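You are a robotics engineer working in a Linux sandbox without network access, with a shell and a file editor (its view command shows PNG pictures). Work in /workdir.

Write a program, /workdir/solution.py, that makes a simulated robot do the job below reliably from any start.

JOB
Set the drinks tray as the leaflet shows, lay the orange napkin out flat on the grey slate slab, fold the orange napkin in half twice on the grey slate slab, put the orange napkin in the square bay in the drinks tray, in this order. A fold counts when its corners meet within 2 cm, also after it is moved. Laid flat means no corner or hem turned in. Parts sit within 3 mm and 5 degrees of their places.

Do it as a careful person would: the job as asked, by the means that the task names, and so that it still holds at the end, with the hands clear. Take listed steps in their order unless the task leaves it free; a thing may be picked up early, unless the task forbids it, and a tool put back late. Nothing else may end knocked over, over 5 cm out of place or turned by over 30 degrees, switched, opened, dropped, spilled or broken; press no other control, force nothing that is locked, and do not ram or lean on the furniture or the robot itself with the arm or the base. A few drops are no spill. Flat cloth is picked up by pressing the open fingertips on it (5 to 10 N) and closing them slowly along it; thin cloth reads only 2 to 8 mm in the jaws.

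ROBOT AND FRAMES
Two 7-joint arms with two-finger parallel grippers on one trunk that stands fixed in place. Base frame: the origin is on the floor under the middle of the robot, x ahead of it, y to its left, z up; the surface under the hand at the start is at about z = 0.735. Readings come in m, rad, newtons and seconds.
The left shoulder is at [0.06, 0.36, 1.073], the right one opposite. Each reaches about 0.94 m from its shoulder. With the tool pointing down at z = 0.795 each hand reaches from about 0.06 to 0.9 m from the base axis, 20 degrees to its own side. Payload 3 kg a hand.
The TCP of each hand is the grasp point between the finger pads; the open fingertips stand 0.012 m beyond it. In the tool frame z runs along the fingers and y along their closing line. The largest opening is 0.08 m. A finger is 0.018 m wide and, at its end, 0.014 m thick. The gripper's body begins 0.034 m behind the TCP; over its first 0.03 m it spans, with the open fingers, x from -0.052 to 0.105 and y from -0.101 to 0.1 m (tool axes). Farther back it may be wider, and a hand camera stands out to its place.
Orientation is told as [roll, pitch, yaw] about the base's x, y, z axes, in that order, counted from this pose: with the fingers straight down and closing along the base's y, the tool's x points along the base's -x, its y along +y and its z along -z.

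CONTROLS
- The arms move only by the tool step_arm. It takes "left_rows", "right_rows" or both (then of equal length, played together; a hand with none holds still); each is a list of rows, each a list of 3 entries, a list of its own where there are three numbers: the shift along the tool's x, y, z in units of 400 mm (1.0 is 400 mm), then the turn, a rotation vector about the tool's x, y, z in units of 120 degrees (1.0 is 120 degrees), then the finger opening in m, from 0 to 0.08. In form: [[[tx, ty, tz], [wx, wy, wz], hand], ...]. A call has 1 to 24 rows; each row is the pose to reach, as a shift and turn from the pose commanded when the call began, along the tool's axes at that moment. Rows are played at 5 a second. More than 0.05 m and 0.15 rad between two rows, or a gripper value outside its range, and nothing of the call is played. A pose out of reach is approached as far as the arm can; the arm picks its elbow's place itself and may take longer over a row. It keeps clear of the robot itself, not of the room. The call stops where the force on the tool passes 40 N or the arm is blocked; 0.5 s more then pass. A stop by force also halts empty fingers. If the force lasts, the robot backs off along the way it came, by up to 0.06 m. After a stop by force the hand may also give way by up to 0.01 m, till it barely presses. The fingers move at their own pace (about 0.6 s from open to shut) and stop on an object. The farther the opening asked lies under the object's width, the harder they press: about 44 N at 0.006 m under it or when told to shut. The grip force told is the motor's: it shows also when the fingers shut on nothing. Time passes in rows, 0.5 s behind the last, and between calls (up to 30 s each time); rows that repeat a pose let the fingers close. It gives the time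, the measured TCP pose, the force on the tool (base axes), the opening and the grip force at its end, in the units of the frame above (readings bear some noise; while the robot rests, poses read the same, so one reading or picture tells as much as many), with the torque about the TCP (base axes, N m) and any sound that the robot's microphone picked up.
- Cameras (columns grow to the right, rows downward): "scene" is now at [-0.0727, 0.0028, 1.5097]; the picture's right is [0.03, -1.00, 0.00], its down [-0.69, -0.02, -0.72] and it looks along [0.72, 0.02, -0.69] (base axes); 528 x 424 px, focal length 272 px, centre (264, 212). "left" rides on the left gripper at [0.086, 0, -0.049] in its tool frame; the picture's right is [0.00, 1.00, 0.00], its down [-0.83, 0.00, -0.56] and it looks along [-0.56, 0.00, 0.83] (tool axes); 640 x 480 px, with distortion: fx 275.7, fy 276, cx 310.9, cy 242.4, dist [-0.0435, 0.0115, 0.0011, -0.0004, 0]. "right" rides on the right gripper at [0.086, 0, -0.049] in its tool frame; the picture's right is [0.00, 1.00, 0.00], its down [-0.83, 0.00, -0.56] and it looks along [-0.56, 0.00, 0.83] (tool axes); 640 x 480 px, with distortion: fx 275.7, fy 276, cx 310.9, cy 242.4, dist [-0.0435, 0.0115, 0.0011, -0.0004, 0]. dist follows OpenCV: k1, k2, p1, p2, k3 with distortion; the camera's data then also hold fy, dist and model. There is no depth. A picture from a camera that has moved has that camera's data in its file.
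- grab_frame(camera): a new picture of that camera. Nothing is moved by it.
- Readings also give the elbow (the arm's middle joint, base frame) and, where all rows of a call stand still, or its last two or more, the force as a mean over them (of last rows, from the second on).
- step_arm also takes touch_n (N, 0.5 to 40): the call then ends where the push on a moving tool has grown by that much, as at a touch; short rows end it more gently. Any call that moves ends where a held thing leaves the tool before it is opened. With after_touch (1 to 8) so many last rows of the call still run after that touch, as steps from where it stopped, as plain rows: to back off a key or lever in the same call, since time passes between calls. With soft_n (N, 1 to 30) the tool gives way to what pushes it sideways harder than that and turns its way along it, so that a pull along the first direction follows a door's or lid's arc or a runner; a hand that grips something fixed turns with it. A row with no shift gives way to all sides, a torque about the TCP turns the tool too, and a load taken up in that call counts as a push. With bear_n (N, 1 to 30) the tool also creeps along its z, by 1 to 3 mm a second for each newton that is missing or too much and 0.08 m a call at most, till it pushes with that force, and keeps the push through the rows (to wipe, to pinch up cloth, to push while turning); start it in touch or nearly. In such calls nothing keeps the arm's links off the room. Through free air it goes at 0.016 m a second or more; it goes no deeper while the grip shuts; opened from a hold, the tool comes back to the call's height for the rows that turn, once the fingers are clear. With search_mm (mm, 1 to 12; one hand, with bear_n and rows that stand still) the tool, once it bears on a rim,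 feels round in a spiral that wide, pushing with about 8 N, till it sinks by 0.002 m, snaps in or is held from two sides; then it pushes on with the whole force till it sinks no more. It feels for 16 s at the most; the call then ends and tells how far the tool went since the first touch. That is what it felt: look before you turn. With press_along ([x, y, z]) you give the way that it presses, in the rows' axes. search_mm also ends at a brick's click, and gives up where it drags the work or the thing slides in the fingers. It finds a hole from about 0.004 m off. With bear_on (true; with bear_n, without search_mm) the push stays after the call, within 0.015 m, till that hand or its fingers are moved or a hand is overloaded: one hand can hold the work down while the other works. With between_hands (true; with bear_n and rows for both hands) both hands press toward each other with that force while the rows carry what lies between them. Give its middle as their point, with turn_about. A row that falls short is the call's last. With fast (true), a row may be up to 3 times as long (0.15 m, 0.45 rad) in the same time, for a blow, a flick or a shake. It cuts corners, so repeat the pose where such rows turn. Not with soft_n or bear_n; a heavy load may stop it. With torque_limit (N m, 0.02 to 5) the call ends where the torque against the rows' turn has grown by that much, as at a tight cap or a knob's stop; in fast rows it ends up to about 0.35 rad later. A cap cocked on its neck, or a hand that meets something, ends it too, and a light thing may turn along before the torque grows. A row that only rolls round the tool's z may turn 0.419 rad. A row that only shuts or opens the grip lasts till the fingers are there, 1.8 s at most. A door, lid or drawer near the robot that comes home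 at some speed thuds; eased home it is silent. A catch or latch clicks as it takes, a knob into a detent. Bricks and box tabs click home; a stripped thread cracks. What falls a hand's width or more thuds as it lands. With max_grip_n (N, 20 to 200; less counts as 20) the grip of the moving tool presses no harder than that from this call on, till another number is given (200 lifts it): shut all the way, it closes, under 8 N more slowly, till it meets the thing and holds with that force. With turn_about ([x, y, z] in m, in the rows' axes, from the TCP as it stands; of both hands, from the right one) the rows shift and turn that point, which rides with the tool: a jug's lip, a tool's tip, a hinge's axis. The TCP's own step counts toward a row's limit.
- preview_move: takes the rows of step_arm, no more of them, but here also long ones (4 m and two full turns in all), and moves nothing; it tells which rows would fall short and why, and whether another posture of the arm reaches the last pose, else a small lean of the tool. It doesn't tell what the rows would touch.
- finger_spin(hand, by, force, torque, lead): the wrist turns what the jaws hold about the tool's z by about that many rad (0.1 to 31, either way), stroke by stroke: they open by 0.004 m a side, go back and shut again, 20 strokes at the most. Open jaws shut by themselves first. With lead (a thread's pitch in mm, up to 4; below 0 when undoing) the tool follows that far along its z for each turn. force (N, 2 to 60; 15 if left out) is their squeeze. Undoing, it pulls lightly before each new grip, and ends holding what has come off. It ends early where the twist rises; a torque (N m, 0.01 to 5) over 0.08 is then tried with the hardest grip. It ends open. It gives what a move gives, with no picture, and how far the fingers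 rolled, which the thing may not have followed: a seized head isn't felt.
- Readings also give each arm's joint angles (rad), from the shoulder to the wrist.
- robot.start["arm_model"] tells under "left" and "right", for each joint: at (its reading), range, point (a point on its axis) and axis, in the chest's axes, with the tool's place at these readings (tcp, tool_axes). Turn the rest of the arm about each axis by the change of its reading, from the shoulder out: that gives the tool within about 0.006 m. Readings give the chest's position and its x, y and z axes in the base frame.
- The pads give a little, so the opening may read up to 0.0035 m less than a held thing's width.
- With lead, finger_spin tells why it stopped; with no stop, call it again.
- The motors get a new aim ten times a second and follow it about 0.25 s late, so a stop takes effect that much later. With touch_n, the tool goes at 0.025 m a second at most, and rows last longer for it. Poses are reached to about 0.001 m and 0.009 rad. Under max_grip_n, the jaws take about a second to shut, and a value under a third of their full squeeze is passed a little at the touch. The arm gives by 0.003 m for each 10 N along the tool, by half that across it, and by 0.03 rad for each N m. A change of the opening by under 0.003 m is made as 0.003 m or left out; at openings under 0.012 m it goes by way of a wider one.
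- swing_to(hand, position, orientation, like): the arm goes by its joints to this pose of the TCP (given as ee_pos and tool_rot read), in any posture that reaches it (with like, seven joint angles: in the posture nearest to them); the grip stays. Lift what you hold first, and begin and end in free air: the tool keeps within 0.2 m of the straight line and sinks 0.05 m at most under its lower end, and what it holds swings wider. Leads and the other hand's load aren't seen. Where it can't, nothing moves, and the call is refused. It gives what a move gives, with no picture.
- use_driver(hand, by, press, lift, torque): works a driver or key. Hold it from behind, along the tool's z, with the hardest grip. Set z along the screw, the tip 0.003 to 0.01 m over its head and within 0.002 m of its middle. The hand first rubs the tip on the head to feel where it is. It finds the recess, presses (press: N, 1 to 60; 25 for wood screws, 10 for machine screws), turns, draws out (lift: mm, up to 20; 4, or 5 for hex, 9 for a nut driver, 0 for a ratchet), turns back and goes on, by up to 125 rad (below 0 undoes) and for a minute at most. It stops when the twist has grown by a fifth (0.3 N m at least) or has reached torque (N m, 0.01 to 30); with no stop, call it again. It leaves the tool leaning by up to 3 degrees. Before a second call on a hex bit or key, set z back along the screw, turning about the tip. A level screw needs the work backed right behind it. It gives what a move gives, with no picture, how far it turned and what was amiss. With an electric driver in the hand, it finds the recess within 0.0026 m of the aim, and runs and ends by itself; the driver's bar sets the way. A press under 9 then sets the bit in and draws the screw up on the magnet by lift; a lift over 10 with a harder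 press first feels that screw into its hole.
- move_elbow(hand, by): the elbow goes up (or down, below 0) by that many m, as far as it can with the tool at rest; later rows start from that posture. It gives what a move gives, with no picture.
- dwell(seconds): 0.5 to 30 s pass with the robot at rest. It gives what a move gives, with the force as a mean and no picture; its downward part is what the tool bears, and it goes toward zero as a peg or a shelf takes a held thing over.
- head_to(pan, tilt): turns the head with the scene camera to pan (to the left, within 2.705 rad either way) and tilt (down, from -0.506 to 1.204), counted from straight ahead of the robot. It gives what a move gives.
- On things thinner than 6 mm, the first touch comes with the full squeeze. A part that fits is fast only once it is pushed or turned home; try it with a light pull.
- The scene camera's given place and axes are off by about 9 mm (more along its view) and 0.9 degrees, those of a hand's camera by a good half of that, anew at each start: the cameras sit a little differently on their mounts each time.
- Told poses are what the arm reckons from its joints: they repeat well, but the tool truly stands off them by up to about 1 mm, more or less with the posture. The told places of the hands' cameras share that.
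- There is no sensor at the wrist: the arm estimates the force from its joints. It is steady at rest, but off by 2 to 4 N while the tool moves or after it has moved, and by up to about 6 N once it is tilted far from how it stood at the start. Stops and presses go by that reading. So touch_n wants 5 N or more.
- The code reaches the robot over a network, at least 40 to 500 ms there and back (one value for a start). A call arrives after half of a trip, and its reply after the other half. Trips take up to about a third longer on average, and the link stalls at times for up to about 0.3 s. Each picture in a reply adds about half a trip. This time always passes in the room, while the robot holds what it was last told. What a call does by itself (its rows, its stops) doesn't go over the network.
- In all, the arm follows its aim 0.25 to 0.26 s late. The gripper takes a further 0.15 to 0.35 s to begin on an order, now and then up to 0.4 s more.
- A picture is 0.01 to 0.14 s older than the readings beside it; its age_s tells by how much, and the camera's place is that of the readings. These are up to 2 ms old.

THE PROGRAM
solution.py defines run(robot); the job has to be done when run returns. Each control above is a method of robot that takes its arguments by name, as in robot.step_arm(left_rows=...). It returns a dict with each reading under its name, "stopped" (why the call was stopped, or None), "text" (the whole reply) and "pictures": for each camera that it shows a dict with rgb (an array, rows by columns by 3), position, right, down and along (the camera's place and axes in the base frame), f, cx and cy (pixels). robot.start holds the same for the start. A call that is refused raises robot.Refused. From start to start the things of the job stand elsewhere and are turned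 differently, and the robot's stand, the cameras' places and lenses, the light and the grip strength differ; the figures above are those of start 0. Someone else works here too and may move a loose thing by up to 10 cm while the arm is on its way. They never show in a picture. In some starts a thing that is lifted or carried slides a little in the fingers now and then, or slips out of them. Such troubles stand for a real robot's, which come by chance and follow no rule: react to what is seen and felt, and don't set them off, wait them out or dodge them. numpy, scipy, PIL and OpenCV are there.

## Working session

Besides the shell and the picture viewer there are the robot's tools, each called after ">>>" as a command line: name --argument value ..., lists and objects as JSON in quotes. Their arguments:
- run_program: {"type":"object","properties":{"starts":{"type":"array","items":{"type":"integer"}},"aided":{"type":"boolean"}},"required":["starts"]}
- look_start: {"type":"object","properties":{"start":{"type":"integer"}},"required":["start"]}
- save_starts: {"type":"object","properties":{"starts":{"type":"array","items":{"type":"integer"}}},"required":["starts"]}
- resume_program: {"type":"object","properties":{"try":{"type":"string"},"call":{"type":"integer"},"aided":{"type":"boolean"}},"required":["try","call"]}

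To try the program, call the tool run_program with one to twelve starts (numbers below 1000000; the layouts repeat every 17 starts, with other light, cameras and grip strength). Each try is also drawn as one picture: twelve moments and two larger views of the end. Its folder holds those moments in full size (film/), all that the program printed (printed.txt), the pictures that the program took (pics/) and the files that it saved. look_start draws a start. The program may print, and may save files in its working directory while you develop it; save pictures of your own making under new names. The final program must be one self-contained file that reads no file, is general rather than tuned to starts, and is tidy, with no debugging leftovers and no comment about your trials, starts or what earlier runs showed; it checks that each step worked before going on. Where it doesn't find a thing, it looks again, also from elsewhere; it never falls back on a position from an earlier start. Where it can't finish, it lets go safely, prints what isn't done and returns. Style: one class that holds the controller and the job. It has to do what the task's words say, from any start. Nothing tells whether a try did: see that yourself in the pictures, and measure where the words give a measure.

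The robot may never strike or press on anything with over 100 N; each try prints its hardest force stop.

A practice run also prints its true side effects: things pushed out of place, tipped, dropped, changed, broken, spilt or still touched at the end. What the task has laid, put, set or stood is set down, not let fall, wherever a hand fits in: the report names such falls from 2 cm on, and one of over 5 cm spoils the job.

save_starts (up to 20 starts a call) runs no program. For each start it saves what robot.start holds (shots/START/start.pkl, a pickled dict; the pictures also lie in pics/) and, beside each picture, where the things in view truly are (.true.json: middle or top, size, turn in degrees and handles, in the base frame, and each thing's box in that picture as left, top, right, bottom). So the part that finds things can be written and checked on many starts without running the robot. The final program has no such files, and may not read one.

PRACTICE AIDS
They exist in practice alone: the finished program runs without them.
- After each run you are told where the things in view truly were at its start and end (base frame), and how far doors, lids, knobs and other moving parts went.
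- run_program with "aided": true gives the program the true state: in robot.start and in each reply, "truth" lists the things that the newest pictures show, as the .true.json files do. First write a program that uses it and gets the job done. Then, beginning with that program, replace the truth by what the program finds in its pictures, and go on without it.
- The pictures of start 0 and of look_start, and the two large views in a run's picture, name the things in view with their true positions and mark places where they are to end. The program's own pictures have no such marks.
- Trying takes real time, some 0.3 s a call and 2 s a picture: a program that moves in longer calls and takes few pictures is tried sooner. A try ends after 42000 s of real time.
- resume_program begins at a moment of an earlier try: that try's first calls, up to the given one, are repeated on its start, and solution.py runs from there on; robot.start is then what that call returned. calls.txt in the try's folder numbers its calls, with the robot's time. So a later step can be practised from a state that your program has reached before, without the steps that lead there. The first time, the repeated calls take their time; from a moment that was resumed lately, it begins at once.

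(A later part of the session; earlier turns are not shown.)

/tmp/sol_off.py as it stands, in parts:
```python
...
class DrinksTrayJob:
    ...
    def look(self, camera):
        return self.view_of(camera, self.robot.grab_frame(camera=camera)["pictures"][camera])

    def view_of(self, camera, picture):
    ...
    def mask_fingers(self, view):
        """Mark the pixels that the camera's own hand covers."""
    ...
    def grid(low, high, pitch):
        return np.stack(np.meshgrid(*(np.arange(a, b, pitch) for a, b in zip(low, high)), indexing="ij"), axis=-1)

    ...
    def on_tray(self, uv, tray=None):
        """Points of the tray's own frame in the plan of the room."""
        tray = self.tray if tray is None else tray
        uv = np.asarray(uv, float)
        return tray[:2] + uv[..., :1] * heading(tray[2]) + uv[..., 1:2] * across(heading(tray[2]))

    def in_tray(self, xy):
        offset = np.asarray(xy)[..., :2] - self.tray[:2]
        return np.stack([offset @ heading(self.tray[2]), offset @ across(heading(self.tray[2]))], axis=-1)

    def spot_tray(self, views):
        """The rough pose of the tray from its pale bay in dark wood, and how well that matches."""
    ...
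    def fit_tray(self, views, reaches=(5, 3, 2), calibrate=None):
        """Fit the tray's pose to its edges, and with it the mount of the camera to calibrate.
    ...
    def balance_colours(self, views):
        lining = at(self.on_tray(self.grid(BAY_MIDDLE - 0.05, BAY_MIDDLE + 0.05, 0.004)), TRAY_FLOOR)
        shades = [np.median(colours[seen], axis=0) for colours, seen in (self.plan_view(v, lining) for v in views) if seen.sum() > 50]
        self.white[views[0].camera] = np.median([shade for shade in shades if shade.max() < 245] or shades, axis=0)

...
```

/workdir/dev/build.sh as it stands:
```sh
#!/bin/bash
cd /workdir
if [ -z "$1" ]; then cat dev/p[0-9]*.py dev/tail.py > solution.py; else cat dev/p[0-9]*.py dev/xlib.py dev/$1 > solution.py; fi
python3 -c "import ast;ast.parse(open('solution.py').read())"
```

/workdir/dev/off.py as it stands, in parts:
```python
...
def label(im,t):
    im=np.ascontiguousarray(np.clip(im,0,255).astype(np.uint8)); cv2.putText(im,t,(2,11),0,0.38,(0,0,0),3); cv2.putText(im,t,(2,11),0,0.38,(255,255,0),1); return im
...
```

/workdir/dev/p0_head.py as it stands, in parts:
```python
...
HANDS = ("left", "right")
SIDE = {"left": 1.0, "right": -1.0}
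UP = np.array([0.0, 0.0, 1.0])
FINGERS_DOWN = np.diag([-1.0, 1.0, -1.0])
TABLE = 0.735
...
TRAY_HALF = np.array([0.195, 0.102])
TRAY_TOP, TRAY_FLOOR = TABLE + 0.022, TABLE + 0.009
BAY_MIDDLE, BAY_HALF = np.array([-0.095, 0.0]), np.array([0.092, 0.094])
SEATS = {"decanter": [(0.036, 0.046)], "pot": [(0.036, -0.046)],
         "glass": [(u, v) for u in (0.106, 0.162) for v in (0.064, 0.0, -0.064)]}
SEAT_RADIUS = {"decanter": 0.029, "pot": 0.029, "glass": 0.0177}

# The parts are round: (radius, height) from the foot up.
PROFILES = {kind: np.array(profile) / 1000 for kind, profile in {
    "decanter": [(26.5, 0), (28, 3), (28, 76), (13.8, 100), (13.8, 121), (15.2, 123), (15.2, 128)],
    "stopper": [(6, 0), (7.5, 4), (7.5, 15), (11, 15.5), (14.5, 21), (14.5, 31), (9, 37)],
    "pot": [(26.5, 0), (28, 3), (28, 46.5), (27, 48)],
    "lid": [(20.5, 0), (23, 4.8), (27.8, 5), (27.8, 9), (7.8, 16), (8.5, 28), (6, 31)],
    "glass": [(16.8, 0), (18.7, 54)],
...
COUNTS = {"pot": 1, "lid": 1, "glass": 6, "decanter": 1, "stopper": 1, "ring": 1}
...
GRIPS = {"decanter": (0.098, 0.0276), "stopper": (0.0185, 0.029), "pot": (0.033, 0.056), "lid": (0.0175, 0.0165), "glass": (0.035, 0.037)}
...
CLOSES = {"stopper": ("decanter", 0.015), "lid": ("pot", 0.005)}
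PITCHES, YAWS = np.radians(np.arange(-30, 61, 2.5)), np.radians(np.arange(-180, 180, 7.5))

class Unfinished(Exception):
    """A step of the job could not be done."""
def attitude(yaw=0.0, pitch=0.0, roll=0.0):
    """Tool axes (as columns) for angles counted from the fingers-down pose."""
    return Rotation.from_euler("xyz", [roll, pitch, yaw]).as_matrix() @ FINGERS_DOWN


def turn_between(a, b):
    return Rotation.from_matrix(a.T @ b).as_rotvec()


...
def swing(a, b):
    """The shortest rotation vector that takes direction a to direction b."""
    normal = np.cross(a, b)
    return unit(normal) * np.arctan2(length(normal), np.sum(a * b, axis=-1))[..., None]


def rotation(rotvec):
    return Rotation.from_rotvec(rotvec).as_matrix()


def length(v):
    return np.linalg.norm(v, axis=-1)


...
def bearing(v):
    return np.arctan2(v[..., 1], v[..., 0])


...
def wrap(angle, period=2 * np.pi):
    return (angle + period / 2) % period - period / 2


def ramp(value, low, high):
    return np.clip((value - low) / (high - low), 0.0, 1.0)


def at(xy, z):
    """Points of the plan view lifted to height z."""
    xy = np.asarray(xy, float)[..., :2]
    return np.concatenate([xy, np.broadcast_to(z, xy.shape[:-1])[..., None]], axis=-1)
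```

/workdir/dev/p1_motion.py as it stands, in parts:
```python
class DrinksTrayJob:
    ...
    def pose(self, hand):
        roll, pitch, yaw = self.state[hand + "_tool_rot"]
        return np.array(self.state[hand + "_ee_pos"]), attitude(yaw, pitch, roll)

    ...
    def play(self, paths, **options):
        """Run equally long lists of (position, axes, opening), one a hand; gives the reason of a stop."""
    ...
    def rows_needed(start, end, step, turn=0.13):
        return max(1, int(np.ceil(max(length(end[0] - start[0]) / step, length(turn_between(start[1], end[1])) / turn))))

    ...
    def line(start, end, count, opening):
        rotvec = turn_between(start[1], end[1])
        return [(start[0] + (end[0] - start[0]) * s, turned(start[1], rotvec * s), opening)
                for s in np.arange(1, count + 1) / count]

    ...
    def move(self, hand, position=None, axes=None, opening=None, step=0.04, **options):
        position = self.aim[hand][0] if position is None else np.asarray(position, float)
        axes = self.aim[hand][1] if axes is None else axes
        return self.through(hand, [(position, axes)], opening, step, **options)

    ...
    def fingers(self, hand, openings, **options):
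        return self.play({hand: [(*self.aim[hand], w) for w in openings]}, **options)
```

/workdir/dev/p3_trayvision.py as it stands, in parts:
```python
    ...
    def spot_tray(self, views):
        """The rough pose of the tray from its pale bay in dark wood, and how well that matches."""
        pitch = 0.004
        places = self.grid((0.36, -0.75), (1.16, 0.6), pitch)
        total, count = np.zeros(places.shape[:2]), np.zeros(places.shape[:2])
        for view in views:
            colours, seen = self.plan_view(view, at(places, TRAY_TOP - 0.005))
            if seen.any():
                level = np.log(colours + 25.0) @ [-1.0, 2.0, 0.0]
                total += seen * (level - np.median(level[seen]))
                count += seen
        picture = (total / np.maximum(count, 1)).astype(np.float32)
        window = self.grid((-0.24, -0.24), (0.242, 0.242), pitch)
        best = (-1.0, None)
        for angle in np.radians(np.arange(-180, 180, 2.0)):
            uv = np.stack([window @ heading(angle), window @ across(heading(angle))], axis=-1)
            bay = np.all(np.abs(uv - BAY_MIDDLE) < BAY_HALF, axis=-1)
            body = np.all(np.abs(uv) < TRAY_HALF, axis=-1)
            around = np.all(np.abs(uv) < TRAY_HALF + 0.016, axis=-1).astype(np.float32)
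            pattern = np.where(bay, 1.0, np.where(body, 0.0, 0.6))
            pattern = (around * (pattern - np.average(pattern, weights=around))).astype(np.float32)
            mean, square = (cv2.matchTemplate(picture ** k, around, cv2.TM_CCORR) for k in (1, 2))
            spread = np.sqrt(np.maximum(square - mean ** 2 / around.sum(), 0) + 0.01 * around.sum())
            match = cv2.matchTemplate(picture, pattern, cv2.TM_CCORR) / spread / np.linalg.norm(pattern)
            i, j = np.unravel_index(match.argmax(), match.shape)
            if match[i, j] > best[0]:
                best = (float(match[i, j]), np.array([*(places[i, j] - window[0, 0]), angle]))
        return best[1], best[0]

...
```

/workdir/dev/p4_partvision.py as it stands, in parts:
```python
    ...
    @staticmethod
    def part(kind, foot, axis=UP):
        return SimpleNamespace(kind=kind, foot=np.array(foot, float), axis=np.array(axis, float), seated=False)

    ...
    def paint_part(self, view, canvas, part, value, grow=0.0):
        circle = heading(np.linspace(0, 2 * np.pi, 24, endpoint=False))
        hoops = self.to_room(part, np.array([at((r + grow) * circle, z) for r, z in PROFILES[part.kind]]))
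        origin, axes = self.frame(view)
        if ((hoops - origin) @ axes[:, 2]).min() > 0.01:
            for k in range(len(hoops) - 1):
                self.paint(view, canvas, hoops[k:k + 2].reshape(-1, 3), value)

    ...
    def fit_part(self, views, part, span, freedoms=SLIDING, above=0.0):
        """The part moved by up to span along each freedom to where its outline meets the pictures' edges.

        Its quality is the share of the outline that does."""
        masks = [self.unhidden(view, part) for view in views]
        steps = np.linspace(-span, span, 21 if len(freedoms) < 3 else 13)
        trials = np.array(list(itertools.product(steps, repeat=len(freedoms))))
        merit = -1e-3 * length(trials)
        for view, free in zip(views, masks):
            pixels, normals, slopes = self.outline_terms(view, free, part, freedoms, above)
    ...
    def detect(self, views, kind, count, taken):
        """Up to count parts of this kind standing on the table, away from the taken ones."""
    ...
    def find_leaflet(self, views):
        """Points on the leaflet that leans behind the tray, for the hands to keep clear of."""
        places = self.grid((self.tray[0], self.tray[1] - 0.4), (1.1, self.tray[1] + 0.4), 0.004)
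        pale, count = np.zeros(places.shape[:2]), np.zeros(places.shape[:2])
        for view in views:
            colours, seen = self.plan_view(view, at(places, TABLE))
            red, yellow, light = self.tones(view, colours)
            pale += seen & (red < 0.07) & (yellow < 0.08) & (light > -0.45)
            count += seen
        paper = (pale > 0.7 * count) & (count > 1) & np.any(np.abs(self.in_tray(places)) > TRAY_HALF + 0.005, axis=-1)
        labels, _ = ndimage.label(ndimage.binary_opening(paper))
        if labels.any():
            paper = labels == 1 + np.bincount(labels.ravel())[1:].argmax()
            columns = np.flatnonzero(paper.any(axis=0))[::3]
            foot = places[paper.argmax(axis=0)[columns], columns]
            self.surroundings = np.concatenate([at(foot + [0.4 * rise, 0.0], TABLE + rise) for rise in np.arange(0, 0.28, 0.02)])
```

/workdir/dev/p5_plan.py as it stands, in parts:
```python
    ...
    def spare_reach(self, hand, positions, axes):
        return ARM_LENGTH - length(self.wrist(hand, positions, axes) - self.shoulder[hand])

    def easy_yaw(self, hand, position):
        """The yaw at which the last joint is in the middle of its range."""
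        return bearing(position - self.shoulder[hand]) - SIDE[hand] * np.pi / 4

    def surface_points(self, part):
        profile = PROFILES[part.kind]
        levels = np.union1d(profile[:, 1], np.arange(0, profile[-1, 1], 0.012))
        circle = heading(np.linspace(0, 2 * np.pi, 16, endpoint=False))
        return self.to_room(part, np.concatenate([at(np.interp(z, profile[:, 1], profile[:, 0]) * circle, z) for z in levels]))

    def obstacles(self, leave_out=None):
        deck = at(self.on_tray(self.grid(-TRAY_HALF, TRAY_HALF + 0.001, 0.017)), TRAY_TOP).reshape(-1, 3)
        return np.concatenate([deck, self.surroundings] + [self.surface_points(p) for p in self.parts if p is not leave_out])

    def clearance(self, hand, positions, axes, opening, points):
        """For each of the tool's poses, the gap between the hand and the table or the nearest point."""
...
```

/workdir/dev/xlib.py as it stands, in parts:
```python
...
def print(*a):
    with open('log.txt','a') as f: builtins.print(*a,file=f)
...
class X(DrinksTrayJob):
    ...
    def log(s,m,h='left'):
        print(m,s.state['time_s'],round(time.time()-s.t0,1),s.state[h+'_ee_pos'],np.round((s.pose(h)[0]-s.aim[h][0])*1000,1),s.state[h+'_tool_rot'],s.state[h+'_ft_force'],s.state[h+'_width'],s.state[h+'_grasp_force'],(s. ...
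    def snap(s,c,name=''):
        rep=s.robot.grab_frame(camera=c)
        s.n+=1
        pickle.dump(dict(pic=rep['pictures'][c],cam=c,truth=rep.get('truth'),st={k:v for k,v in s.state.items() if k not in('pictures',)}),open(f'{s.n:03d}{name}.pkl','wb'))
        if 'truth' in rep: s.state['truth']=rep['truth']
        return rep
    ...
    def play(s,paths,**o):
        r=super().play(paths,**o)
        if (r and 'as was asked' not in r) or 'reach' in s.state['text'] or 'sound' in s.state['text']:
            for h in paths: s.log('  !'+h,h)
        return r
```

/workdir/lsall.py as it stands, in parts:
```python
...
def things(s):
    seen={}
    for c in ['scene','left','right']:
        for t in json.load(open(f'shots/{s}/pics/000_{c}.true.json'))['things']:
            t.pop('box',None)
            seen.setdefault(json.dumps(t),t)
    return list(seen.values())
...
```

View /workdir/v/a.png

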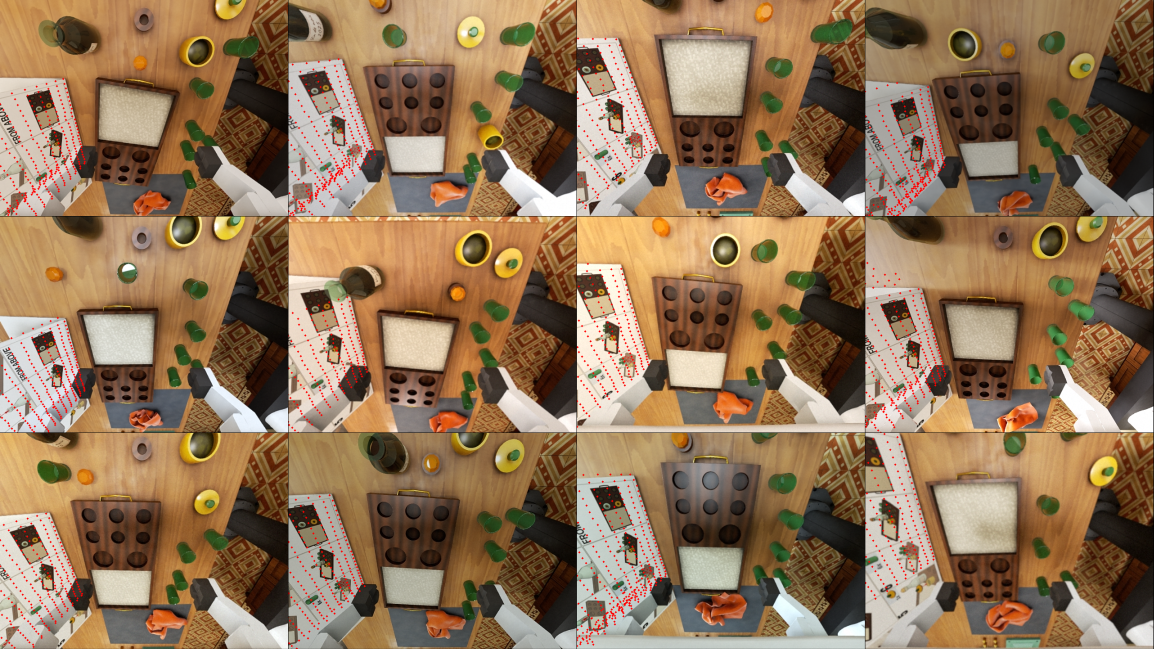

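```bash
cd /workdir; python3 - <<'E'
p=open('dev/p4_partvision.py').read()
a=p.index("        labels, _ = ndimage.label(ndimage.binary_opening(paper))")
p=p[:a]+'''        paper = ndimage.binary_opening(paper, np.ones((2, 8)))
        columns = np.flatnonzero(paper.any(axis=0))
        if len(columns) > 20:
            foot = places[paper.argmax(axis=0)[columns], columns]
            foot = foot[np.abs(foot[:, 0] - np.percentile(foot[:, 0], 30)) < 0.025]
            y = foot[0, 1] + np.arange(-0.01, LEAFLET_WIDTH + 0.02, 0.015)
            x = np.polyval(np.polyfit(foot[:, 1], foot[:, 0], 1), y) - 0.004
            self.surroundings = np.concatenate([at(np.c_[x + 0.4 * rise, y], TABLE + rise) for rise in np.arange(0, 0.28, 0.02)])

'''
open('dev/p4_partvision.py','w').write(p)
p=open('dev/p0_head.py').read()
p=p.replace('''SEAT_RADIUS = {"decanter": 0.029, "pot": 0.029, "glass": 0.0177}
''','''SEAT_RADIUS = {"decanter": 0.029, "pot": 0.029, "glass": 0.0177}
LEAFLET_WIDTH = 0.42
''')
open('dev/p0_head.py','w').write(p)
p=open('dev/p5_plan.py').read()
p=p.rstrip('\n')+'''

    def lean_and_twist(self, hand, position, axes):
        """The tool's lean as a rotation vector, and its yaw counted within the range of the last joint."""
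        lean = swing(-UP, axes[..., 2])
        yaw = bearing(-(rotation(-lean) @ axes)[..., 0])
        easy = self.easy_yaw(hand, position)
        return lean, easy + wrap(yaw - easy)

    def sweep(self, hand, start, end, count):
        """Poses from start to end that take the wrist the way round that it can go."""
        (lean0, yaw0), (lean1, yaw1) = self.lean_and_twist(hand, *start), self.lean_and_twist(hand, *end)
        return [(start[0] + (end[0] - start[0]) * s, rotation(lean0 + (lean1 - lean0) * s) @ attitude(yaw0 + (yaw1 - yaw0) * s))
                for s in np.linspace(0, 1, count)]

    def travel(self, hand, position, axes, opening=None):
        """Rise as little as clears everything on the way, go over and sink to the pose."""
        position, (here, facing) = np.asarray(position, float), self.aim[hand]
        points = self.obstacles()
        lowest = max(here[2], position[2])
        for height in np.arange(lowest, max(lowest, 1.06) + 0.001, 0.015):
            route = self.sweep(hand, (at(here, height), facing), (at(position, height), axes), 16)
            if all(self.passes(hand, pose, points) for pose in route):
                break
        rise = self.line(self.aim[hand], route[0], self.rows_needed(self.aim[hand], route[0], 0.03), self.opening[hand])
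        opening = self.opening[hand] if opening is None else opening
        rows = sum(max(length(b[0] - a[0]) / 0.04, length(turn_between(a[1], b[1])) / 0.13) for a, b in zip(route, route[1:]))
        over = [(*pose, opening) for pose in self.sweep(hand, route[0], route[-1], int(rows) + 2)]
        sink = self.line(route[-1], (position, axes), self.rows_needed(route[-1], (position, axes), 0.025), opening)
        return self.play({hand: rise + over + over[-1:] + sink})

    def passes(self, hand, pose, points):
        if self.held[hand]:
            load = self.carried(hand, pose)
            under = length((points - load.foot)[:, :2]) < PROFILES[load.kind][:, 0].max() + 0.012
            if points[under, 2].max(initial=TABLE) + 0.012 > self.surface_points(load)[:, 2].min():
                return False
        return self.clearance(hand, pose[0][None], pose[1][None], 0.07, points)[0] > 0.018

    def park(self, hand):
        rest = np.array([0.45, SIDE[hand] * 0.44, 1.03])
        if length(self.aim[hand][0] - rest) > 0.02:
            self.travel(hand, rest, attitude(self.easy_yaw(hand, rest)))

    def make_room_for(self, hand):
        self.park(OTHER[hand])

'''
open('dev/p5_plan.py','w').write(p)
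p=open('dev/p0_head.py').read()
p=p.replace('''SIDE = {"left": 1.0, "right": -1.0}
''','''SIDE = {"left": 1.0, "right": -1.0}
OTHER = {"left": "right", "right": "left"}
''')
open('dev/p0_head.py','w').write(p)
E
cat > dev/p6_tray.py <<'E'
    # ----------------------------------------------------------- taking stock

    def tour(self, hand):
        """Pictures of the tray and the table round it from this hand's side."""
        self.make_room_for(hand)
        views = []
        for x, y, z, yaw, pitch in TOURS[hand]:
            self.travel(hand, (x, self.tray[1] + y, z), attitude(yaw, pitch), 0.08)
            views.append(self.look(hand))
        return views

    def survey(self):
        """Find the tray and the parts, and on the first round the mounts of the hands' cameras."""
        self.parts = [part for part in self.parts if part.seat is not None]
        views = []
        for hand in HANDS:
            tour = self.tour(hand)
            self.tray, _ = self.spot_tray(tour)
            self.follow_tray()
            if not self.mount[hand].any():
                self.fit_tray(tour, (18, 10, 5), hand)
                for view in tour:
                    self.mask_fingers(view)
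                self.fit_tray(tour, (3, 2), hand)
                self.balance_colours(tour)
            if np.median(self.fit_tray(tour, (10, 5, 3, 2))) < 0.55:
                raise Unfinished("the tray is not found")
            views += tour
        self.follow_tray()
        self.find_leaflet(views)
        for kind, count in COUNTS.items():
            missing = count - len(self.of_kind(kind))
            found = self.detect(views, kind, missing, self.parts) if missing else []
            self.parts += [part for part in found if part.vote * part.quality > 0.2][:missing]

    def of_kind(self, kind):
        return [part for part in self.parts if part.kind == kind]

    def follow_tray(self):
        for part in self.parts:
            if part.seat is not None:
                part.foot[:2] = self.on_tray(part.seat)

    # --------------------------------------------------------- setting the tray

    @staticmethod
    def grip_poses(part, pitches, yaws):
        """The tool's poses for grips on the part with these angles to its axis."""
        pitches, yaws = (angles.ravel() for angles in np.meshgrid(pitches, yaws, indexing="ij"))
        heights = GRIPS[part.kind][0] + 0.012 * np.cos(pitches) + 0.009 * np.abs(np.sin(pitches))
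        upright = Rotation.from_euler("yz", np.c_[pitches, yaws]).as_matrix() @ FINGERS_DOWN
        return part.foot + heights[:, None] * part.axis, rotation(swing(UP, part.axis)) @ upright

    def grip_merits(self, hand, part, spread):
        """For each pitch and yaw, how good a grip on the part is: its clearance, less a little for being awkward."""
        positions, axes = self.grip_poses(part, PITCHES, YAWS)
        lean, twist = self.lean_and_twist(hand, positions, axes)
        twist = np.abs(twist - self.easy_yaw(hand, positions))
        spare = np.minimum(self.spare_reach(hand, positions, axes), self.spare_reach(hand, positions + 0.06 * UP, axes))
        possible = (spare > 0.003) & (twist < 2.7) & (length(lean) < 1.1)
        merits = np.full(len(positions), -1.0)
        if possible.any():
            room = self.clearance(hand, positions[possible], axes[possible], GRIPS[part.kind][1] + spread, self.obstacles(part))
            awkward = 0.004 * length(lean) ** 2 + 0.002 * ramp(spare, 0.02, 0.0) + 0.002 * ramp(twist, 2.3, 2.7) + 0.0001 * twist
            merits[possible] = np.minimum(room, 0.012) + 0.1 * np.minimum(room, 0.03) - awkward[possible]
        return merits.reshape(len(PITCHES), len(YAWS))

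    @staticmethod
    def best_grip(take, put):
        """The best pitch with a yaw to take and a yaw to put, from the merits at both ends."""
        take, put = take[:, :, None], put[:, None, :]
        wheeling = np.abs(PITCHES)[:, None, None] * wrap(YAWS[:, None] - YAWS) ** 2
        total = np.minimum(take, put) + 0.2 * np.maximum(take, put) - 0.001 * wheeling
        pitch, first, second = np.unravel_index(total.argmax(), total.shape)
        return SimpleNamespace(merit=total.max(), pitch=PITCHES[pitch], take=YAWS[first], put=YAWS[second])

    def plan_move(self, candidates, goal):
        """The best hand, part and grip to bring one of the candidates to the goal."""
        plans = []
        for hand in HANDS:
            put = self.grip_merits(hand, goal, 0.008)
            for part in candidates if put.max() > -1 else ():
                plans.append(self.best_grip(self.grip_merits(hand, part, 0.016), put))
                plans[-1].hand, plans[-1].part, plans[-1].goal = hand, part, goal
        return max(plans, key=lambda plan: plan.merit, default=SimpleNamespace(merit=-1.0))

    def halfway_spots(self, kind):
        """Free places in front of the tray and in its bay where a part can change hands, the roomiest first."""
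        places = self.grid((0.54, -0.14), (0.8, 0.14), 0.01).reshape(-1, 2)
        inside = self.in_tray(places)
        in_bay = np.all(np.abs(inside - BAY_MIDDLE) < BAY_HALF - 0.04, axis=1)
        room = np.min([length(places - part.foot[:2]) - PROFILES[part.kind][:, 0].max() for part in self.parts], axis=0)
        score = np.where((room > 0.04) & (in_bay | (np.abs(inside[:, 1]) > TRAY_HALF[1] + 0.04)), np.minimum(room, 0.07), -1.0)
        score -= 0.05 * length(places - [0.6, 0.0])
        spots = []
        while score.max() > 0 and len(spots) < 3:
            best = score.argmax()
            spots.append(self.part(kind, at(places[best], TRAY_FLOOR if in_bay[best] else TABLE)))
            score[length(places - places[best]) < 0.06] = -1.0
        return spots

    def plan_step(self, candidates, goal):
        """The move to the goal or, where a new grip on the way gives more room, the move to that place."""
        plan = self.plan_move(candidates, goal)
        for spot in self.halfway_spots(goal.kind) if plan.merit < 0.011 else ():
            first = self.plan_move(candidates, spot)
            first.merit = min(first.merit, self.plan_move([spot], goal).merit) - 0.002
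            plan = max(plan, first, key=lambda plan: plan.merit)
        if plan.merit < -0.1:
            raise Unfinished(f"the {goal.kind} is out of reach")
        return plan

    def carried(self, hand, pose=None):
        """The held part as it is in the room when the tool has this pose."""
        position, axes = pose or self.pose(hand)
        held = self.held[hand]
        return self.part(held.kind, position + axes @ held.foot, axes @ held.axis)

    def note_held(self, hand, part):
        position, axes = self.pose(hand)
        self.held[hand] = self.part(part.kind, (part.foot - position) @ axes, part.axis @ axes)

    def take(self, plan):
        """Grip the part; False if it is not there."""
        hand, part = plan.hand, plan.part
        height, width = GRIPS[part.kind]
        self.make_room_for(hand)
        for rise, span in ((PROFILES[part.kind][-1, 1] - height + 0.015, 0.007), (0.0, 0.004)):
            position, axes = (pose[0] for pose in self.grip_poses(part, plan.pitch, plan.take))
            if rise:
                self.travel(hand, position + rise * UP, axes, width + 0.016)
            else:
                self.move(hand, at(position, self.aim[hand][0][2]))
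                if self.move(hand, position, step=0.005, touch_n=7):
                    return False
            seen = self.fit_part([self.look(hand)], part, span)
            if seen.quality < 0.45:
                return False
            part.foot = seen.foot
        self.move(hand, self.grip_poses(part, plan.pitch, plan.take)[0][0])
        self.fingers(hand, [width + 0.008, width + 0.002, width - 0.004, 0.0])
        if abs(self.width(hand) - width) > 0.007:
            self.fingers(hand, [width + 0.016])
            return False
        self.note_held(hand, self.fit_part([self.look(hand)], part, 0.003))
        self.parts = [other for other in self.parts if other is not part]
        return True

    def pose_for(self, hand, goal, axes):
        """The tool's pose near these axes that brings the held part to the goal."""
        held = self.held[hand]
        axes = rotation(swing(axes @ held.axis, goal.axis)) @ axes
        return goal.foot - axes @ held.foot, axes

    def put(self, plan):
        """Set the held part down at the plan's goal; False if it is lost or does not go in."""
        hand, goal = plan.hand, plan.goal
        base, depth = CLOSES.get(goal.kind, (None, TRAY_TOP - TRAY_FLOOR))
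        position, axes = self.pose_for(hand, goal, attitude(plan.put, plan.pitch))
        if self.travel(hand, position + (depth + 0.02) * UP, axes):
            return False
        view = self.look(hand)
        if goal.seat is not None:
            self.paint_part(view, view.free, self.carried(hand), 0, 0.003)
            self.fit_tray([view], (6, 3, 2))
            self.follow_tray()
            goal.foot[:2] = self.on_tray(goal.seat)
            if base:
                goal.foot[:2] = self.fit_part([view], self.of_kind(base)[0], 0.003, above=0.02).foot[:2]
        position, axes = self.pose_for(hand, goal, axes)
        self.move(hand, position + (depth + 0.004) * UP)
        self.look(hand)
        self.move(hand, position - 0.004 * UP, step=0.003, touch_n=6)
        if self.pose(hand)[0][2] > position[2] + 0.003:
            self.fingers(hand, [0.0] * 3, bear_n=8, search_mm=4)
        self.look(hand)
        self.fingers(hand, [GRIPS[goal.kind][1] + 0.008] * 2)
        self.held[hand] = None
        self.parts.append(goal)
        self.move(hand, self.aim[hand][0] + 0.04 * UP, step=0.02)
        self.look(hand)
        return True

    def seat_part(self, kind, seat):
        for _ in range(4):
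            goal = self.part(kind, at(self.on_tray(seat), TRAY_FLOOR), seat=seat)
            if kind in CLOSES:
                base, depth = CLOSES[kind]
                goal.foot[2] += PROFILES[base][-1, 1] - depth
            candidates = [part for part in self.of_kind(kind) if part.seat is None]
            plan = self.plan_step(candidates, goal) if candidates else None
            if not (plan and self.take(plan) and self.put(plan)):
                self.held = {hand: None for hand in HANDS}
                self.survey()
            elif plan.goal is goal:
                return
        raise Unfinished(f"a {kind} is not in its place")

    def set_tray(self):
        self.tray, _ = self.spot_tray([self.view_of(*shot) for shot in self.robot.start["pictures"].items()])
        self.survey()
        for closure, (kind, _) in CLOSES.items():
            self.seat_part(kind, SEATS[kind][0])
            self.seat_part(closure, SEATS[kind][0])
        for seat in sorted(SEATS["glass"], key=lambda seat: seat[0] / 2 - self.on_tray(seat)[0]):
            self.seat_part("glass", seat)

E
sed -i 's/def part(kind, foot, axis=UP):/def part(kind, foot, axis=UP, seat=None):/; s/seated=False)/seat=seat)/' dev/p4_partvision.py
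cat > /tmp/s.py <<'E'
exec(open('/workdir/dev/off.py').read())
sys.path.insert(0,'/workdir'); from lsall import things
for s in sorted(map(int,os.listdir('/workdir/shots'))):
    st=pickle.load(open(f'/workdir/shots/{s}/start.pkl','rb')); j=DrinksTrayJob(SimpleNamespace(start=st))
    t=[t for t in things(s) if t['name']=='walnut drinks tray'][0]
    print(s,j.spot_tray([j.view_of(*x) for x in st['pictures'].items()]),j.spot_tray([j.view_of('scene',st['pictures']['scene'])]),t['centre'],round(np.radians(t['yaw']),2))
E
python3 /tmp/s.py
```

```text
0 (array([ 0.784 , -0.01  ,  1.4661]), 0.8101661205291748) (array([0.796 , 0.002 , 1.4312]), 0.7984123826026917) [0.782, -0.018, 0.746] 1.4
1 (array([ 0.772 , -0.054 , -1.5708]), 0.8546815514564514) (array([ 0.752 , -0.054 , -1.5708]), 0.8387894630432129) [0.784, -0.059, 0.746] -1.55
2 (array([ 0.76  , -0.114 ,  1.5708]), 0.8447250723838806) (array([ 0.752 , -0.114 ,  1.5708]), 0.8376860022544861) [0.768, -0.121, 0.746] 1.55
3 (array([ 0.788 , -0.038 , -1.5359]), 0.764111340045929) (array([ 0.788 , -0.038 , -1.5359]), 0.7786155939102173) [0.796, -0.043, 0.746] -1.52
4 (array([ 0.78  , -0.09  , -1.6755]), 0.7886911630630493) (array([ 0.796 , -0.074 , -1.6755]), 0.7933750748634338) [0.787, -0.091, 0.746] -1.66
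5 (array([0.792 , 0.014 , 1.6057]), 0.8482722640037537) (array([0.796 , 0.014 , 1.6057]), 0.8500410914421082) [0.797, 0.003, 0.746] 1.57
6 (array([0.768, 0.022, 1.501]), 0.7926754951477051) (array([0.764, 0.022, 1.501]), 0.7448360919952393) [0.784, 0.026, 0.746] 1.47
7 (array([ 0.792 , -0.062 , -1.7104]), 0.7831519246101379) (array([ 0.784 , -0.066 , -1.7453]), 0.7653157114982605) [0.796, -0.062, 0.746] -1.66
8 (array([ 0.808 ,  0.006 , -1.5708]), 0.7851999402046204) (array([ 0.804 ,  0.03  , -1.5708]), 0.7811301350593567) [0.793, 0.004, 0.746] -1.54
9 (array([ 0.792 , -0.022 ,  1.5708]), 0.8056147694587708) (array([ 0.792 , -0.002 ,  1.5708]), 0.7478154301643372) [0.803, -0.017, 0.746] 1.52
10 (array([ 0.792 , -0.046 , -1.6406]), 0.8264757394790649) (array([ 0.816 , -0.046 , -1.6406]), 0.7976614236831665) [0.801, -0.05, 0.746] -1.59
11 (array([ 0.768 , -0.062 , -1.6755]), 0.7975631356239319) (array([ 0.764 , -0.066 , -1.6755]), 0.8525701761245728) [0.787, -0.067, 0.746] -1.64
12 (array([0.74  , 0.062 , 1.7802]), 0.7562800049781799) (array([ 0.76  , -0.114 , -1.6406]), 0.7589750289916992) [0.757, -0.132, 0.746] -1.59
13 (array([ 0.792 , -0.106 ,  1.6406]), 0.8324545621871948) (array([ 0.824 , -0.102 ,  1.6406]), 0.7963429093360901) [0.799, -0.103, 0.746] 1.61
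14 (array([ 0.788 , -0.062 , -1.5708]), 0.801235020160675) (array([ 0.788 , -0.054 , -1.5359]), 0.7913882732391357) [0.793, -0.068, 0.746] -1.5
15 (array([ 0.772 , -0.094 , -1.5359]), 0.7949219942092896) (array([ 0.78  , -0.094 , -1.5359]), 0.8168284893035889) [0.781, -0.096, 0.746] -1.52
16 (array([ 0.772 , -0.054 , -1.5359]), 0.7737812995910645) (array([ 0.78  , -0.046 , -1.5359]), 0.8181127309799194) [0.787, -0.064, 0.746] -1.5
```

```bash
cd /workdir; ls -la dev/p*.py; grep -n "TOURS\|LEAFLET_WIDTH\|OTHER\b" dev/p*.py | head -20; tail -12 dev/p6_tray.py
```

```text
-rw-r--r-- 1 agent agent  5261 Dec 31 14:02 dev/p0_head.py
-rw-r--r-- 1 agent agent  4090 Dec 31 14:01 dev/p1_motion.py
-rw-r--r-- 1 agent agent  6058 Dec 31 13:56 dev/p2_camera.py
-rw-r--r-- 1 agent agent  6340 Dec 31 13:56 dev/p3_trayvision.py
-rw-r--r-- 1 agent agent 10880 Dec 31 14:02 dev/p4_partvision.py
-rw-r--r-- 1 agent agent  5643 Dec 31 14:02 dev/p5_plan.py
-rw-r--r-- 1 agent agent 10680 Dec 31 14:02 dev/p6_tray.py
dev/p0_head.py:14:OTHER = {"left": "right", "right": "left"}
dev/p0_head.py:35:LEAFLET_WIDTH = 0.42
dev/p4_partvision.py:174:            y = foot[0, 1] + np.arange(-0.01, LEAFLET_WIDTH + 0.02, 0.015)
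dev/p5_plan.py:94:        self.park(OTHER[hand])
dev/p6_tray.py:7:        for x, y, z, yaw, pitch in TOURS[hand]:
                return
        raise Unfinished(f"a {kind} is not in its place")

    def set_tray(self):
        self.tray, _ = self.spot_tray([self.view_of(*shot) for shot in self.robot.start["pictures"].items()])
        self.survey()
        for closure, (kind, _) in CLOSES.items():
            self.seat_part(kind, SEATS[kind][0])
            self.seat_part(closure, SEATS[kind][0])
        for seat in sorted(SEATS["glass"], key=lambda seat: seat[0] / 2 - self.on_tray(seat)[0]):
            self.seat_part("glass", seat)
```

```bash
cd /workdir; python3 - <<'E'
p=open('dev/p0_head.py').read()
p=p.replace('''PITCHES, YAWS =''','''# Where each hand looks from in a survey: x, y counted from the tray, z, yaw, pitch.
TOURS = {"left": ((0.66, 0.16, 0.98, 0.0, 0.15), (0.68, -0.03, 0.95, 0.0, 0.15), (0.74, 0.16, 0.98, -1.57, 0.1),
                  (0.73, 0.06, 0.92, -3.14, 0.45), (0.6, 0.1, 0.94, -3.14, 0.45)),
         "right": ((0.66, -0.02, 0.98, 0.0, 0.15), (0.64, -0.28, 0.98, 0.0, 0.15), (0.74, -0.18, 0.98, 1.57, 0.1),
                   (0.73, -0.04, 0.92, 3.14, 0.45), (0.59, -0.27, 0.95, 3.14, 0.45), (0.79, -0.3, 0.96, 3.14, 0.5))}
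PITCHES, YAWS =''')
open('dev/p0_head.py','w').write(p)
p=open('dev/p6_tray.py').read()
a=p.index("            self.tray, _ = self.spot_tray(tour)"); b=p.index("            views += tour")
p=p[:a]+"            self.locate_tray(tour)\n"+p[b:]
p=p.replace('''        self.follow_tray()
        self.find_leaflet(views)''','''        self.find_leaflet(views)''')
p=p.replace('''    def survey(self):
        """Find the tray and the parts, and on the first round the mounts of the hands' cameras."""
''','''    def locate_tray(self, views):
        """Find the tray in one hand's pictures and, the first time, the mount of that hand's camera from it."""
        hand = views[0].camera
        mount, rough = self.mount[hand], self.spot_tray(views)
        calibrate = None if mount.any() else hand
        fits = []
        for self.tray in (rough, np.append(self.on_tray(2 * BAY_MIDDLE, rough), rough[2] + np.pi)):
            self.mount[hand] = mount
            self.follow_tray()
            fits.append((np.median(self.fit_tray(views, (18, 10, 5), calibrate)), self.tray, self.mount[hand]))
        _, self.tray, self.mount[hand] = max(fits, key=lambda fit: fit[0])
        for view in views:
            self.mask_fingers(view)
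        if np.median(self.fit_tray(views, (3, 2), calibrate)) < 0.5:
            raise Unfinished("the tray is not found")
        self.follow_tray()
        if calibrate:
            self.balance_colours(views)

    def survey(self):
        """Find the tray, the leaflet and the loose parts."""
''')
p=p.replace('''self.tray, _ = self.spot_tray([self.view_of(*shot) for shot in self.robot.start["pictures"].items()])''','''self.tray = self.spot_tray([self.view_of("scene", self.robot.start["pictures"]["scene"])])''')
open('dev/p6_tray.py','w').write(p)
p=open('dev/p3_trayvision.py').read()
p=p.replace("return best[1], best[0]","return best[1]").replace("from its pale bay in dark wood, and how well that matches.","from its pale bay in dark wood.")
open('dev/p3_trayvision.py','w').write(p)
p=open('dev/xlib.py').read()
p=p.replace("pickle.dump(dict(pic=rep['pictures'][c],","pickle.dump(dict(mount=s.mount,white=s.white,tray=s.tray,parts=s.parts,held=s.held,pic=rep['pictures'][c],")
p+='''    tag=''
    def look(s,c):
        return s.view_of(c,s.snap(c,s.tag)['pictures'][c])
    NAMES={'decanter':'decanter','stopper':'glass stopper','pot':'olive pot','lid':'pot lid','glass':'liqueur glass','ring':'stopper ring'}
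    def err(s,p):
        T=[t for t in s.state.get('truth') or [] if t['name'].endswith(s.NAMES[p.kind])]
        if not T: return None
        c=p.foot+p.axis*PROFILES[p.kind][-1,1]/2
        return np.round(min((c-t['centre'] for t in T),key=length)*1e3,1)
    def survey(s):
        s.tag='sv'; super().survey(); print('SURVEY',s.state['time_s'],s.tray,[(p.kind[:3],np.round(p.foot[:2],3),round(getattr(p,'vote',0),2),round(getattr(p,'quality',0),2)) for p in s.parts])
    def plan_step(s,c,g):
        p=super().plan_step(c,g); print('PLAN',g.kind,p.hand,f'merit {p.merit*1e3:.1f}',np.round(np.degrees([p.pitch,p.take,p.put])),p.part.foot,p.goal.foot,'' if p.goal is g else 'RELAY',s.state['time_s']); return p
    def take(s,p):
        s.tag='t'+p.part.kind; r=super().take(p); s.log(f' take {r}',p.hand); return r
    def put(s,p):
        s.tag='p'+p.part.kind; r=super().put(p); s.log(f' put {r} {s.err(p.goal)}',p.hand); return r
    def fit_part(s,views,part,*a,**k):
        r=super().fit_part(views,part,*a,**k)
        if s.tag!='sv': print('   fit',s.n,r.kind,np.round((r.foot-part.foot)*1e3,1),np.round(np.degrees(r.axis-part.axis),1),f'q {r.quality:.2f} err',s.err(r))
        return r
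    def fit_tray(s,*a,**k):
        t=s.tray; r=super().fit_tray(*a,**k); print('   tray',s.n,np.round((s.tray-t)*1e3,1),np.round(r,2)); return r
'''
p=p.replace("if (r and 'as was asked' not in r) or 'reach' in s.state['text'] or 'sound' in s.state['text']:","if r or 'search_mm' in o or 'reach' in s.state['text'] or 'sound' in s.state['text']:")
p=p.replace("if 'reach' in l or 'sound' in l]","if 'reach' in l or 'sound' in l or 'search' in l or 'felt' in l]")
open('dev/xlib.py','w').write(p)
E
cat > dev/x3.py <<'E'
def run(robot):
    s=X(robot)
    s.set_tray()
    for h in HANDS: s.park(h)
E
dev/build.sh x3.py
```

```text
(no output)
```

>>> run_program --starts '[0,1,9]' --aided true

```text
start 0: the program crashed; ended at 218 s after 101 calls; force stops 0; side effects: none; picture: runs/007_start0/film.png
truly, at the start (base frame, m): walnut drinks tray middle [0.782, -0.018, 0.746], turned 80.0 degrees; walnut wine decanter middle [0.858, -0.311, 0.799], turned -165.0 degrees; amber glass stopper middle [0.745, -0.262, 0.753], turned -100.0 degrees; green liqueur glass middle [0.532, -0.031, 0.762], turned 97.0 degrees; green liqueur glass middle [0.566, 0.134, 0.762], turned 172.0 degrees; green liqueur glass middle [0.595, -0.088, 0.762], turned -99.0 degrees; green liqueur glass middle [0.598, -0.011, 0.762], turned 92.0 degrees; green liqueur glass middle [0.544, -0.296, 0.762], turned -6.0 degrees; green liqueur glass middle [0.606, -0.21, 0.762], turned -73.0 degrees; yellow olive pot middle [0.63, -0.286, 0.759], turned 2.0 degrees; yellow pot lid middle [0.574, -0.374, 0.75], turned -114.0 degrees; orange napkin middle [0.7, 0.343, 0.751], its own corners [[0.73, 0.403, 0.736], [0.717, 0.276, 0.736], [0.732, 0.311, 0.766], [0.619, 0.429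, 0.736]], 31% lying open; grey slate slab top [0.72, 0.313, 0.735], turned 0.0 degrees; square bay in the drinks tray top [0.765, -0.111, 0.743], turned 80.0 degrees; wooden stopper ring middle [0.738, -0.342, 0.743], turned -90.0 degrees
truly, at the end (base frame, m): walnut drinks tray middle [0.782, -0.017, 0.746], turned 80.0 degrees; walnut wine decanter middle [0.743, 0.027, 0.807], turned -131.0 degrees; amber glass stopper middle [0.742, 0.026, 0.874], turned -93.0 degrees; green liqueur glass middle [0.532, -0.031, 0.762], turned 97.0 degrees; green liqueur glass middle [0.566, 0.134, 0.762], turned 172.0 degrees; green liqueur glass middle [0.595, -0.088, 0.762], turned -99.0 degrees; green liqueur glass middle [0.598, -0.011, 0.762], turned 92.0 degrees; green liqueur glass middle [0.544, -0.296, 0.762], turned -6.0 degrees; green liqueur glass middle [0.606, -0.21, 0.762], turned -73.0 degrees; yellow olive pot middle [0.837, 0.01, 0.767], turned 39.0 degrees; yellow pot lid middle [0.837, 0.01, 0.799], turned 176.0 degrees; orange napkin middle [0.7, 0.343, 0.751], its own corners [[0.73, 0.403, 0.736], [0.717, 0.276, 0.736], [0.732, 0.311, 0.766], [0.619, 0.429, 0.736]], 31% lying open; grey slate slab top [0.72, 0.313, 0.735], turned 0.0 degrees; square bay in the drinks tray top [0.765, -0.111, 0.743], turned 80.0 degrees; leaflet middle [1.031, -0.016, 0.868], turned -91.0 degrees; green roof middle [0.645, 0.597, 0.759], turned -90.0 degrees
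Traceback (most recent call last):
  File "solution.py", line 962, in run
    s.set_tray()
    ~~~~~~~~~~^^
  File "solution.py", line 901, in set_tray
    self.seat_part("glass", seat)
    ~~~~~~~~~~~~~~^^^^^^^^^^^^^^^
  File "solution.py", line 887, in seat_part
    if not (plan and self.take(plan) and self.put(plan)):
                     ~~~~~~~~~^^^^^^
  File "solution.py", line 951, in take
    s.tag='t'+p.part.kind; r=super().take(p); s.log(f' take {r}',p.hand); return r
                             ~~~~~~~~~~~~^^^
  File "solution.py", line 822, in take
    self.make_room_for(hand)
    ~~~~~~~~~~~~~~~~~~^^^^^^
  File "solution.py", line 685, in make_room_for
    self.park(OTHER[hand])
    ~~~~~~~~~^^^^^^^^^^^^^
  File "solution.py", line 682, in park
    self.travel(hand, rest, attitude(self.easy_yaw(hand, rest)))
    ~~~~~~~~~~~^^^^^^^^^^^^^^^^^^^^^^^^^^^^^^^^^^^^^^^^^^^^^^^^^
  File "solution.py", line 669, in travel
    return self.play({hand: rise + over + over[-1:] + sink})
           ~~~~~~~~~^^^^^^^^^^^^^^^^^^^^^^^^^^^^^^^^^^^^^^^^
  File "solution.py", line 933, in play
    r=super().play(paths,**o)
  File "solution.py", line 165, in play
    reply = self.robot.step_arm(**rows, **options)
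Refused: row 1 steps farther than a row can; nothing moved

start 1: the program ran to its end; ended at 318 s after 206 calls; force stops 0; side effects: none; picture: runs/007_start1/film.png
truly, at the start (base frame, m): walnut drinks tray middle [0.784, -0.059, 0.746], turned -89.0 degrees; walnut wine decanter middle [0.973, -0.33, 0.799], turned -107.0 degrees; amber glass stopper middle [0.834, -0.371, 0.754], turned -84.0 degrees; green liqueur glass middle [0.594, 0.109, 0.762], turned 97.0 degrees; green liqueur glass middle [0.589, 0.049, 0.762], turned -99.0 degrees; green liqueur glass middle [0.61, -0.146, 0.762], turned -162.0 degrees; green liqueur glass middle [0.573, -0.317, 0.762], turned 8.0 degrees; green liqueur glass middle [0.806, -0.31, 0.762], turned 171.0 degrees; green liqueur glass middle [0.562, -0.227, 0.762], turned -165.0 degrees; yellow olive pot middle [0.56, -0.058, 0.759], turned 144.0 degrees; yellow pot lid middle [0.657, -0.32, 0.75], turned -22.0 degrees; orange napkin middle [0.666, 0.261, 0.752], its own corners [[0.658, 0.32, 0.736], [0.726, 0.219, 0.736], [0.704, 0.271, 0.776], [0.581, 0.305, 0.735]], 28% lying open; grey slate slab top [0.72, 0.313, 0.735], turned 0.0 degrees; square bay in the drinks tray top [0.782, 0.036, 0.743], turned -89.0 degrees; wooden stopper ring middle [0.834, -0.371, 0.743], turned -84.0 degrees; brass acorn cap middle [0.785, 0.515, 0.747], turned -90.0 degrees
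truly, at the end (base frame, m): walnut drinks tray middle [0.784, -0.059, 0.746], turned -89.0 degrees; walnut wine decanter middle [0.83, -0.093, 0.807], turned -108.0 degrees; amber glass stopper middle [0.831, -0.094, 0.875], turned -123.0 degrees; green liqueur glass middle [0.722, -0.223, 0.77], turned 80.0 degrees; green liqueur glass middle [0.721, -0.167, 0.77], turned -115.0 degrees; green liqueur glass middle [0.785, -0.166, 0.77], turned -169.0 degrees; green liqueur glass middle [0.85, -0.164, 0.77], turned 8.0 degrees; green liqueur glass middle [0.786, -0.222, 0.77], turned 169.0 degrees; green liqueur glass middle [0.849, -0.22, 0.77], turned -165.0 degrees; yellow olive pot middle [0.733, -0.096, 0.767], turned 160.0 degrees; yellow pot lid middle [0.732, -0.096, 0.799], turned -111.0 degrees; orange napkin middle [0.666, 0.261, 0.752], its own corners [[0.658, 0.32, 0.736], [0.726, 0.219, 0.736], [0.704, 0.271, 0.776], [0.581, 0.305, 0.735]], 28% lying open; square bay in the drinks tray top [0.782, 0.036, 0.743], turned -89.0 degrees; green roof middle [0.645, 0.597, 0.759], turned -90.0 degrees; small round cheese middle [0.58, 0.742, 0.756], turned 120.0 degrees; brass acorn cap middle [0.785, 0.515, 0.747], turned -90.0 degrees

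start 9: the program crashed; ended at 656 s after 287 calls; force stops 0; side effects: none; picture: runs/007_start9/film.png
truly, at the start (base frame, m): walnut drinks tray middle [0.803, -0.017, 0.746], turned 87.0 degrees; walnut wine decanter middle [0.884, -0.361, 0.799], turned -11.0 degrees; amber glass stopper middle [0.697, -0.4, 0.753], turned -45.0 degrees; green liqueur glass middle [0.561, 0.101, 0.762], turned -4.0 degrees; green liqueur glass middle [0.64, 0.024, 0.762], turned -141.0 degrees; green liqueur glass middle [0.56, -0.046, 0.762], turned -86.0 degrees; green liqueur glass middle [0.599, -0.128, 0.762], turned 152.0 degrees; green liqueur glass middle [0.615, -0.254, 0.762], turned 70.0 degrees; green liqueur glass middle [0.554, -0.198, 0.762], turned -175.0 degrees; yellow olive pot middle [0.65, -0.333, 0.759], turned -87.0 degrees; yellow pot lid middle [0.566, -0.366, 0.75], turned 29.0 degrees; orange napkin middle [0.692, 0.366, 0.75], its own corners [[0.723, 0.416, 0.736], [0.732, 0.325, 0.748], [0.63, 0.233, 0.736], [0.643, 0.466, 0.736]], 40% lying open; grey slate slab top [0.72, 0.313, 0.735], turned 0.0 degrees; square bay in the drinks tray top [0.798, -0.112, 0.743], turned 87.0 degrees; wooden stopper ring middle [0.738, -0.342, 0.743], turned -90.0 degrees
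truly, at the end (base frame, m): walnut drinks tray middle [0.803, -0.017, 0.746], turned 87.0 degrees; walnut wine decanter middle [0.759, 0.021, 0.807], turned 4.0 degrees; amber glass stopper middle [0.759, 0.021, 0.874], turned -39.0 degrees; green liqueur glass middle [0.873, 0.084, 0.77], turned -1.0 degrees; green liqueur glass middle [0.64, 0.024, 0.762], turned -141.0 degrees; green liqueur glass middle [0.56, -0.046, 0.762], turned -86.0 degrees; green liqueur glass middle [0.599, -0.128, 0.762], turned 152.0 degrees; green liqueur glass middle [0.615, -0.254, 0.762], turned 70.0 degrees; green liqueur glass middle [0.554, -0.198, 0.762], turned -175.0 degrees; yellow olive pot middle [0.855, 0.015, 0.773], turned -112.0 degrees; yellow pot lid middle [0.863, 0.014, 0.809], turned 36.0 degrees; orange napkin middle [0.692, 0.366, 0.75], its own corners [[0.723, 0.416, 0.736], [0.732, 0.325, 0.748], [0.63, 0.233, 0.736], [0.643, 0.466, 0.736]], 40% lying open; grey slate slab top [0.72, 0.313, 0.735], turned 0.0 degrees; square bay in the drinks tray top [0.797, -0.112, 0.743], turned 87.0 degrees; wooden stopper ring middle [0.738, -0.342, 0.743], turned -90.0 degrees; green roof middle [0.645, 0.597, 0.759], turned -90.0 degrees
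Traceback (most recent call last):
  File "solution.py", line 962, in run
    s.set_tray()
    ~~~~~~~~~~^^
  File "solution.py", line 901, in set_tray
    self.seat_part("glass", seat)
    ~~~~~~~~~~~~~~^^^^^^^^^^^^^^^
  File "solution.py", line 892, in seat_part
    raise Unfinished(f"a {kind} is not in its place")
<run_path>.Unfinished: a glass is not in its place
```

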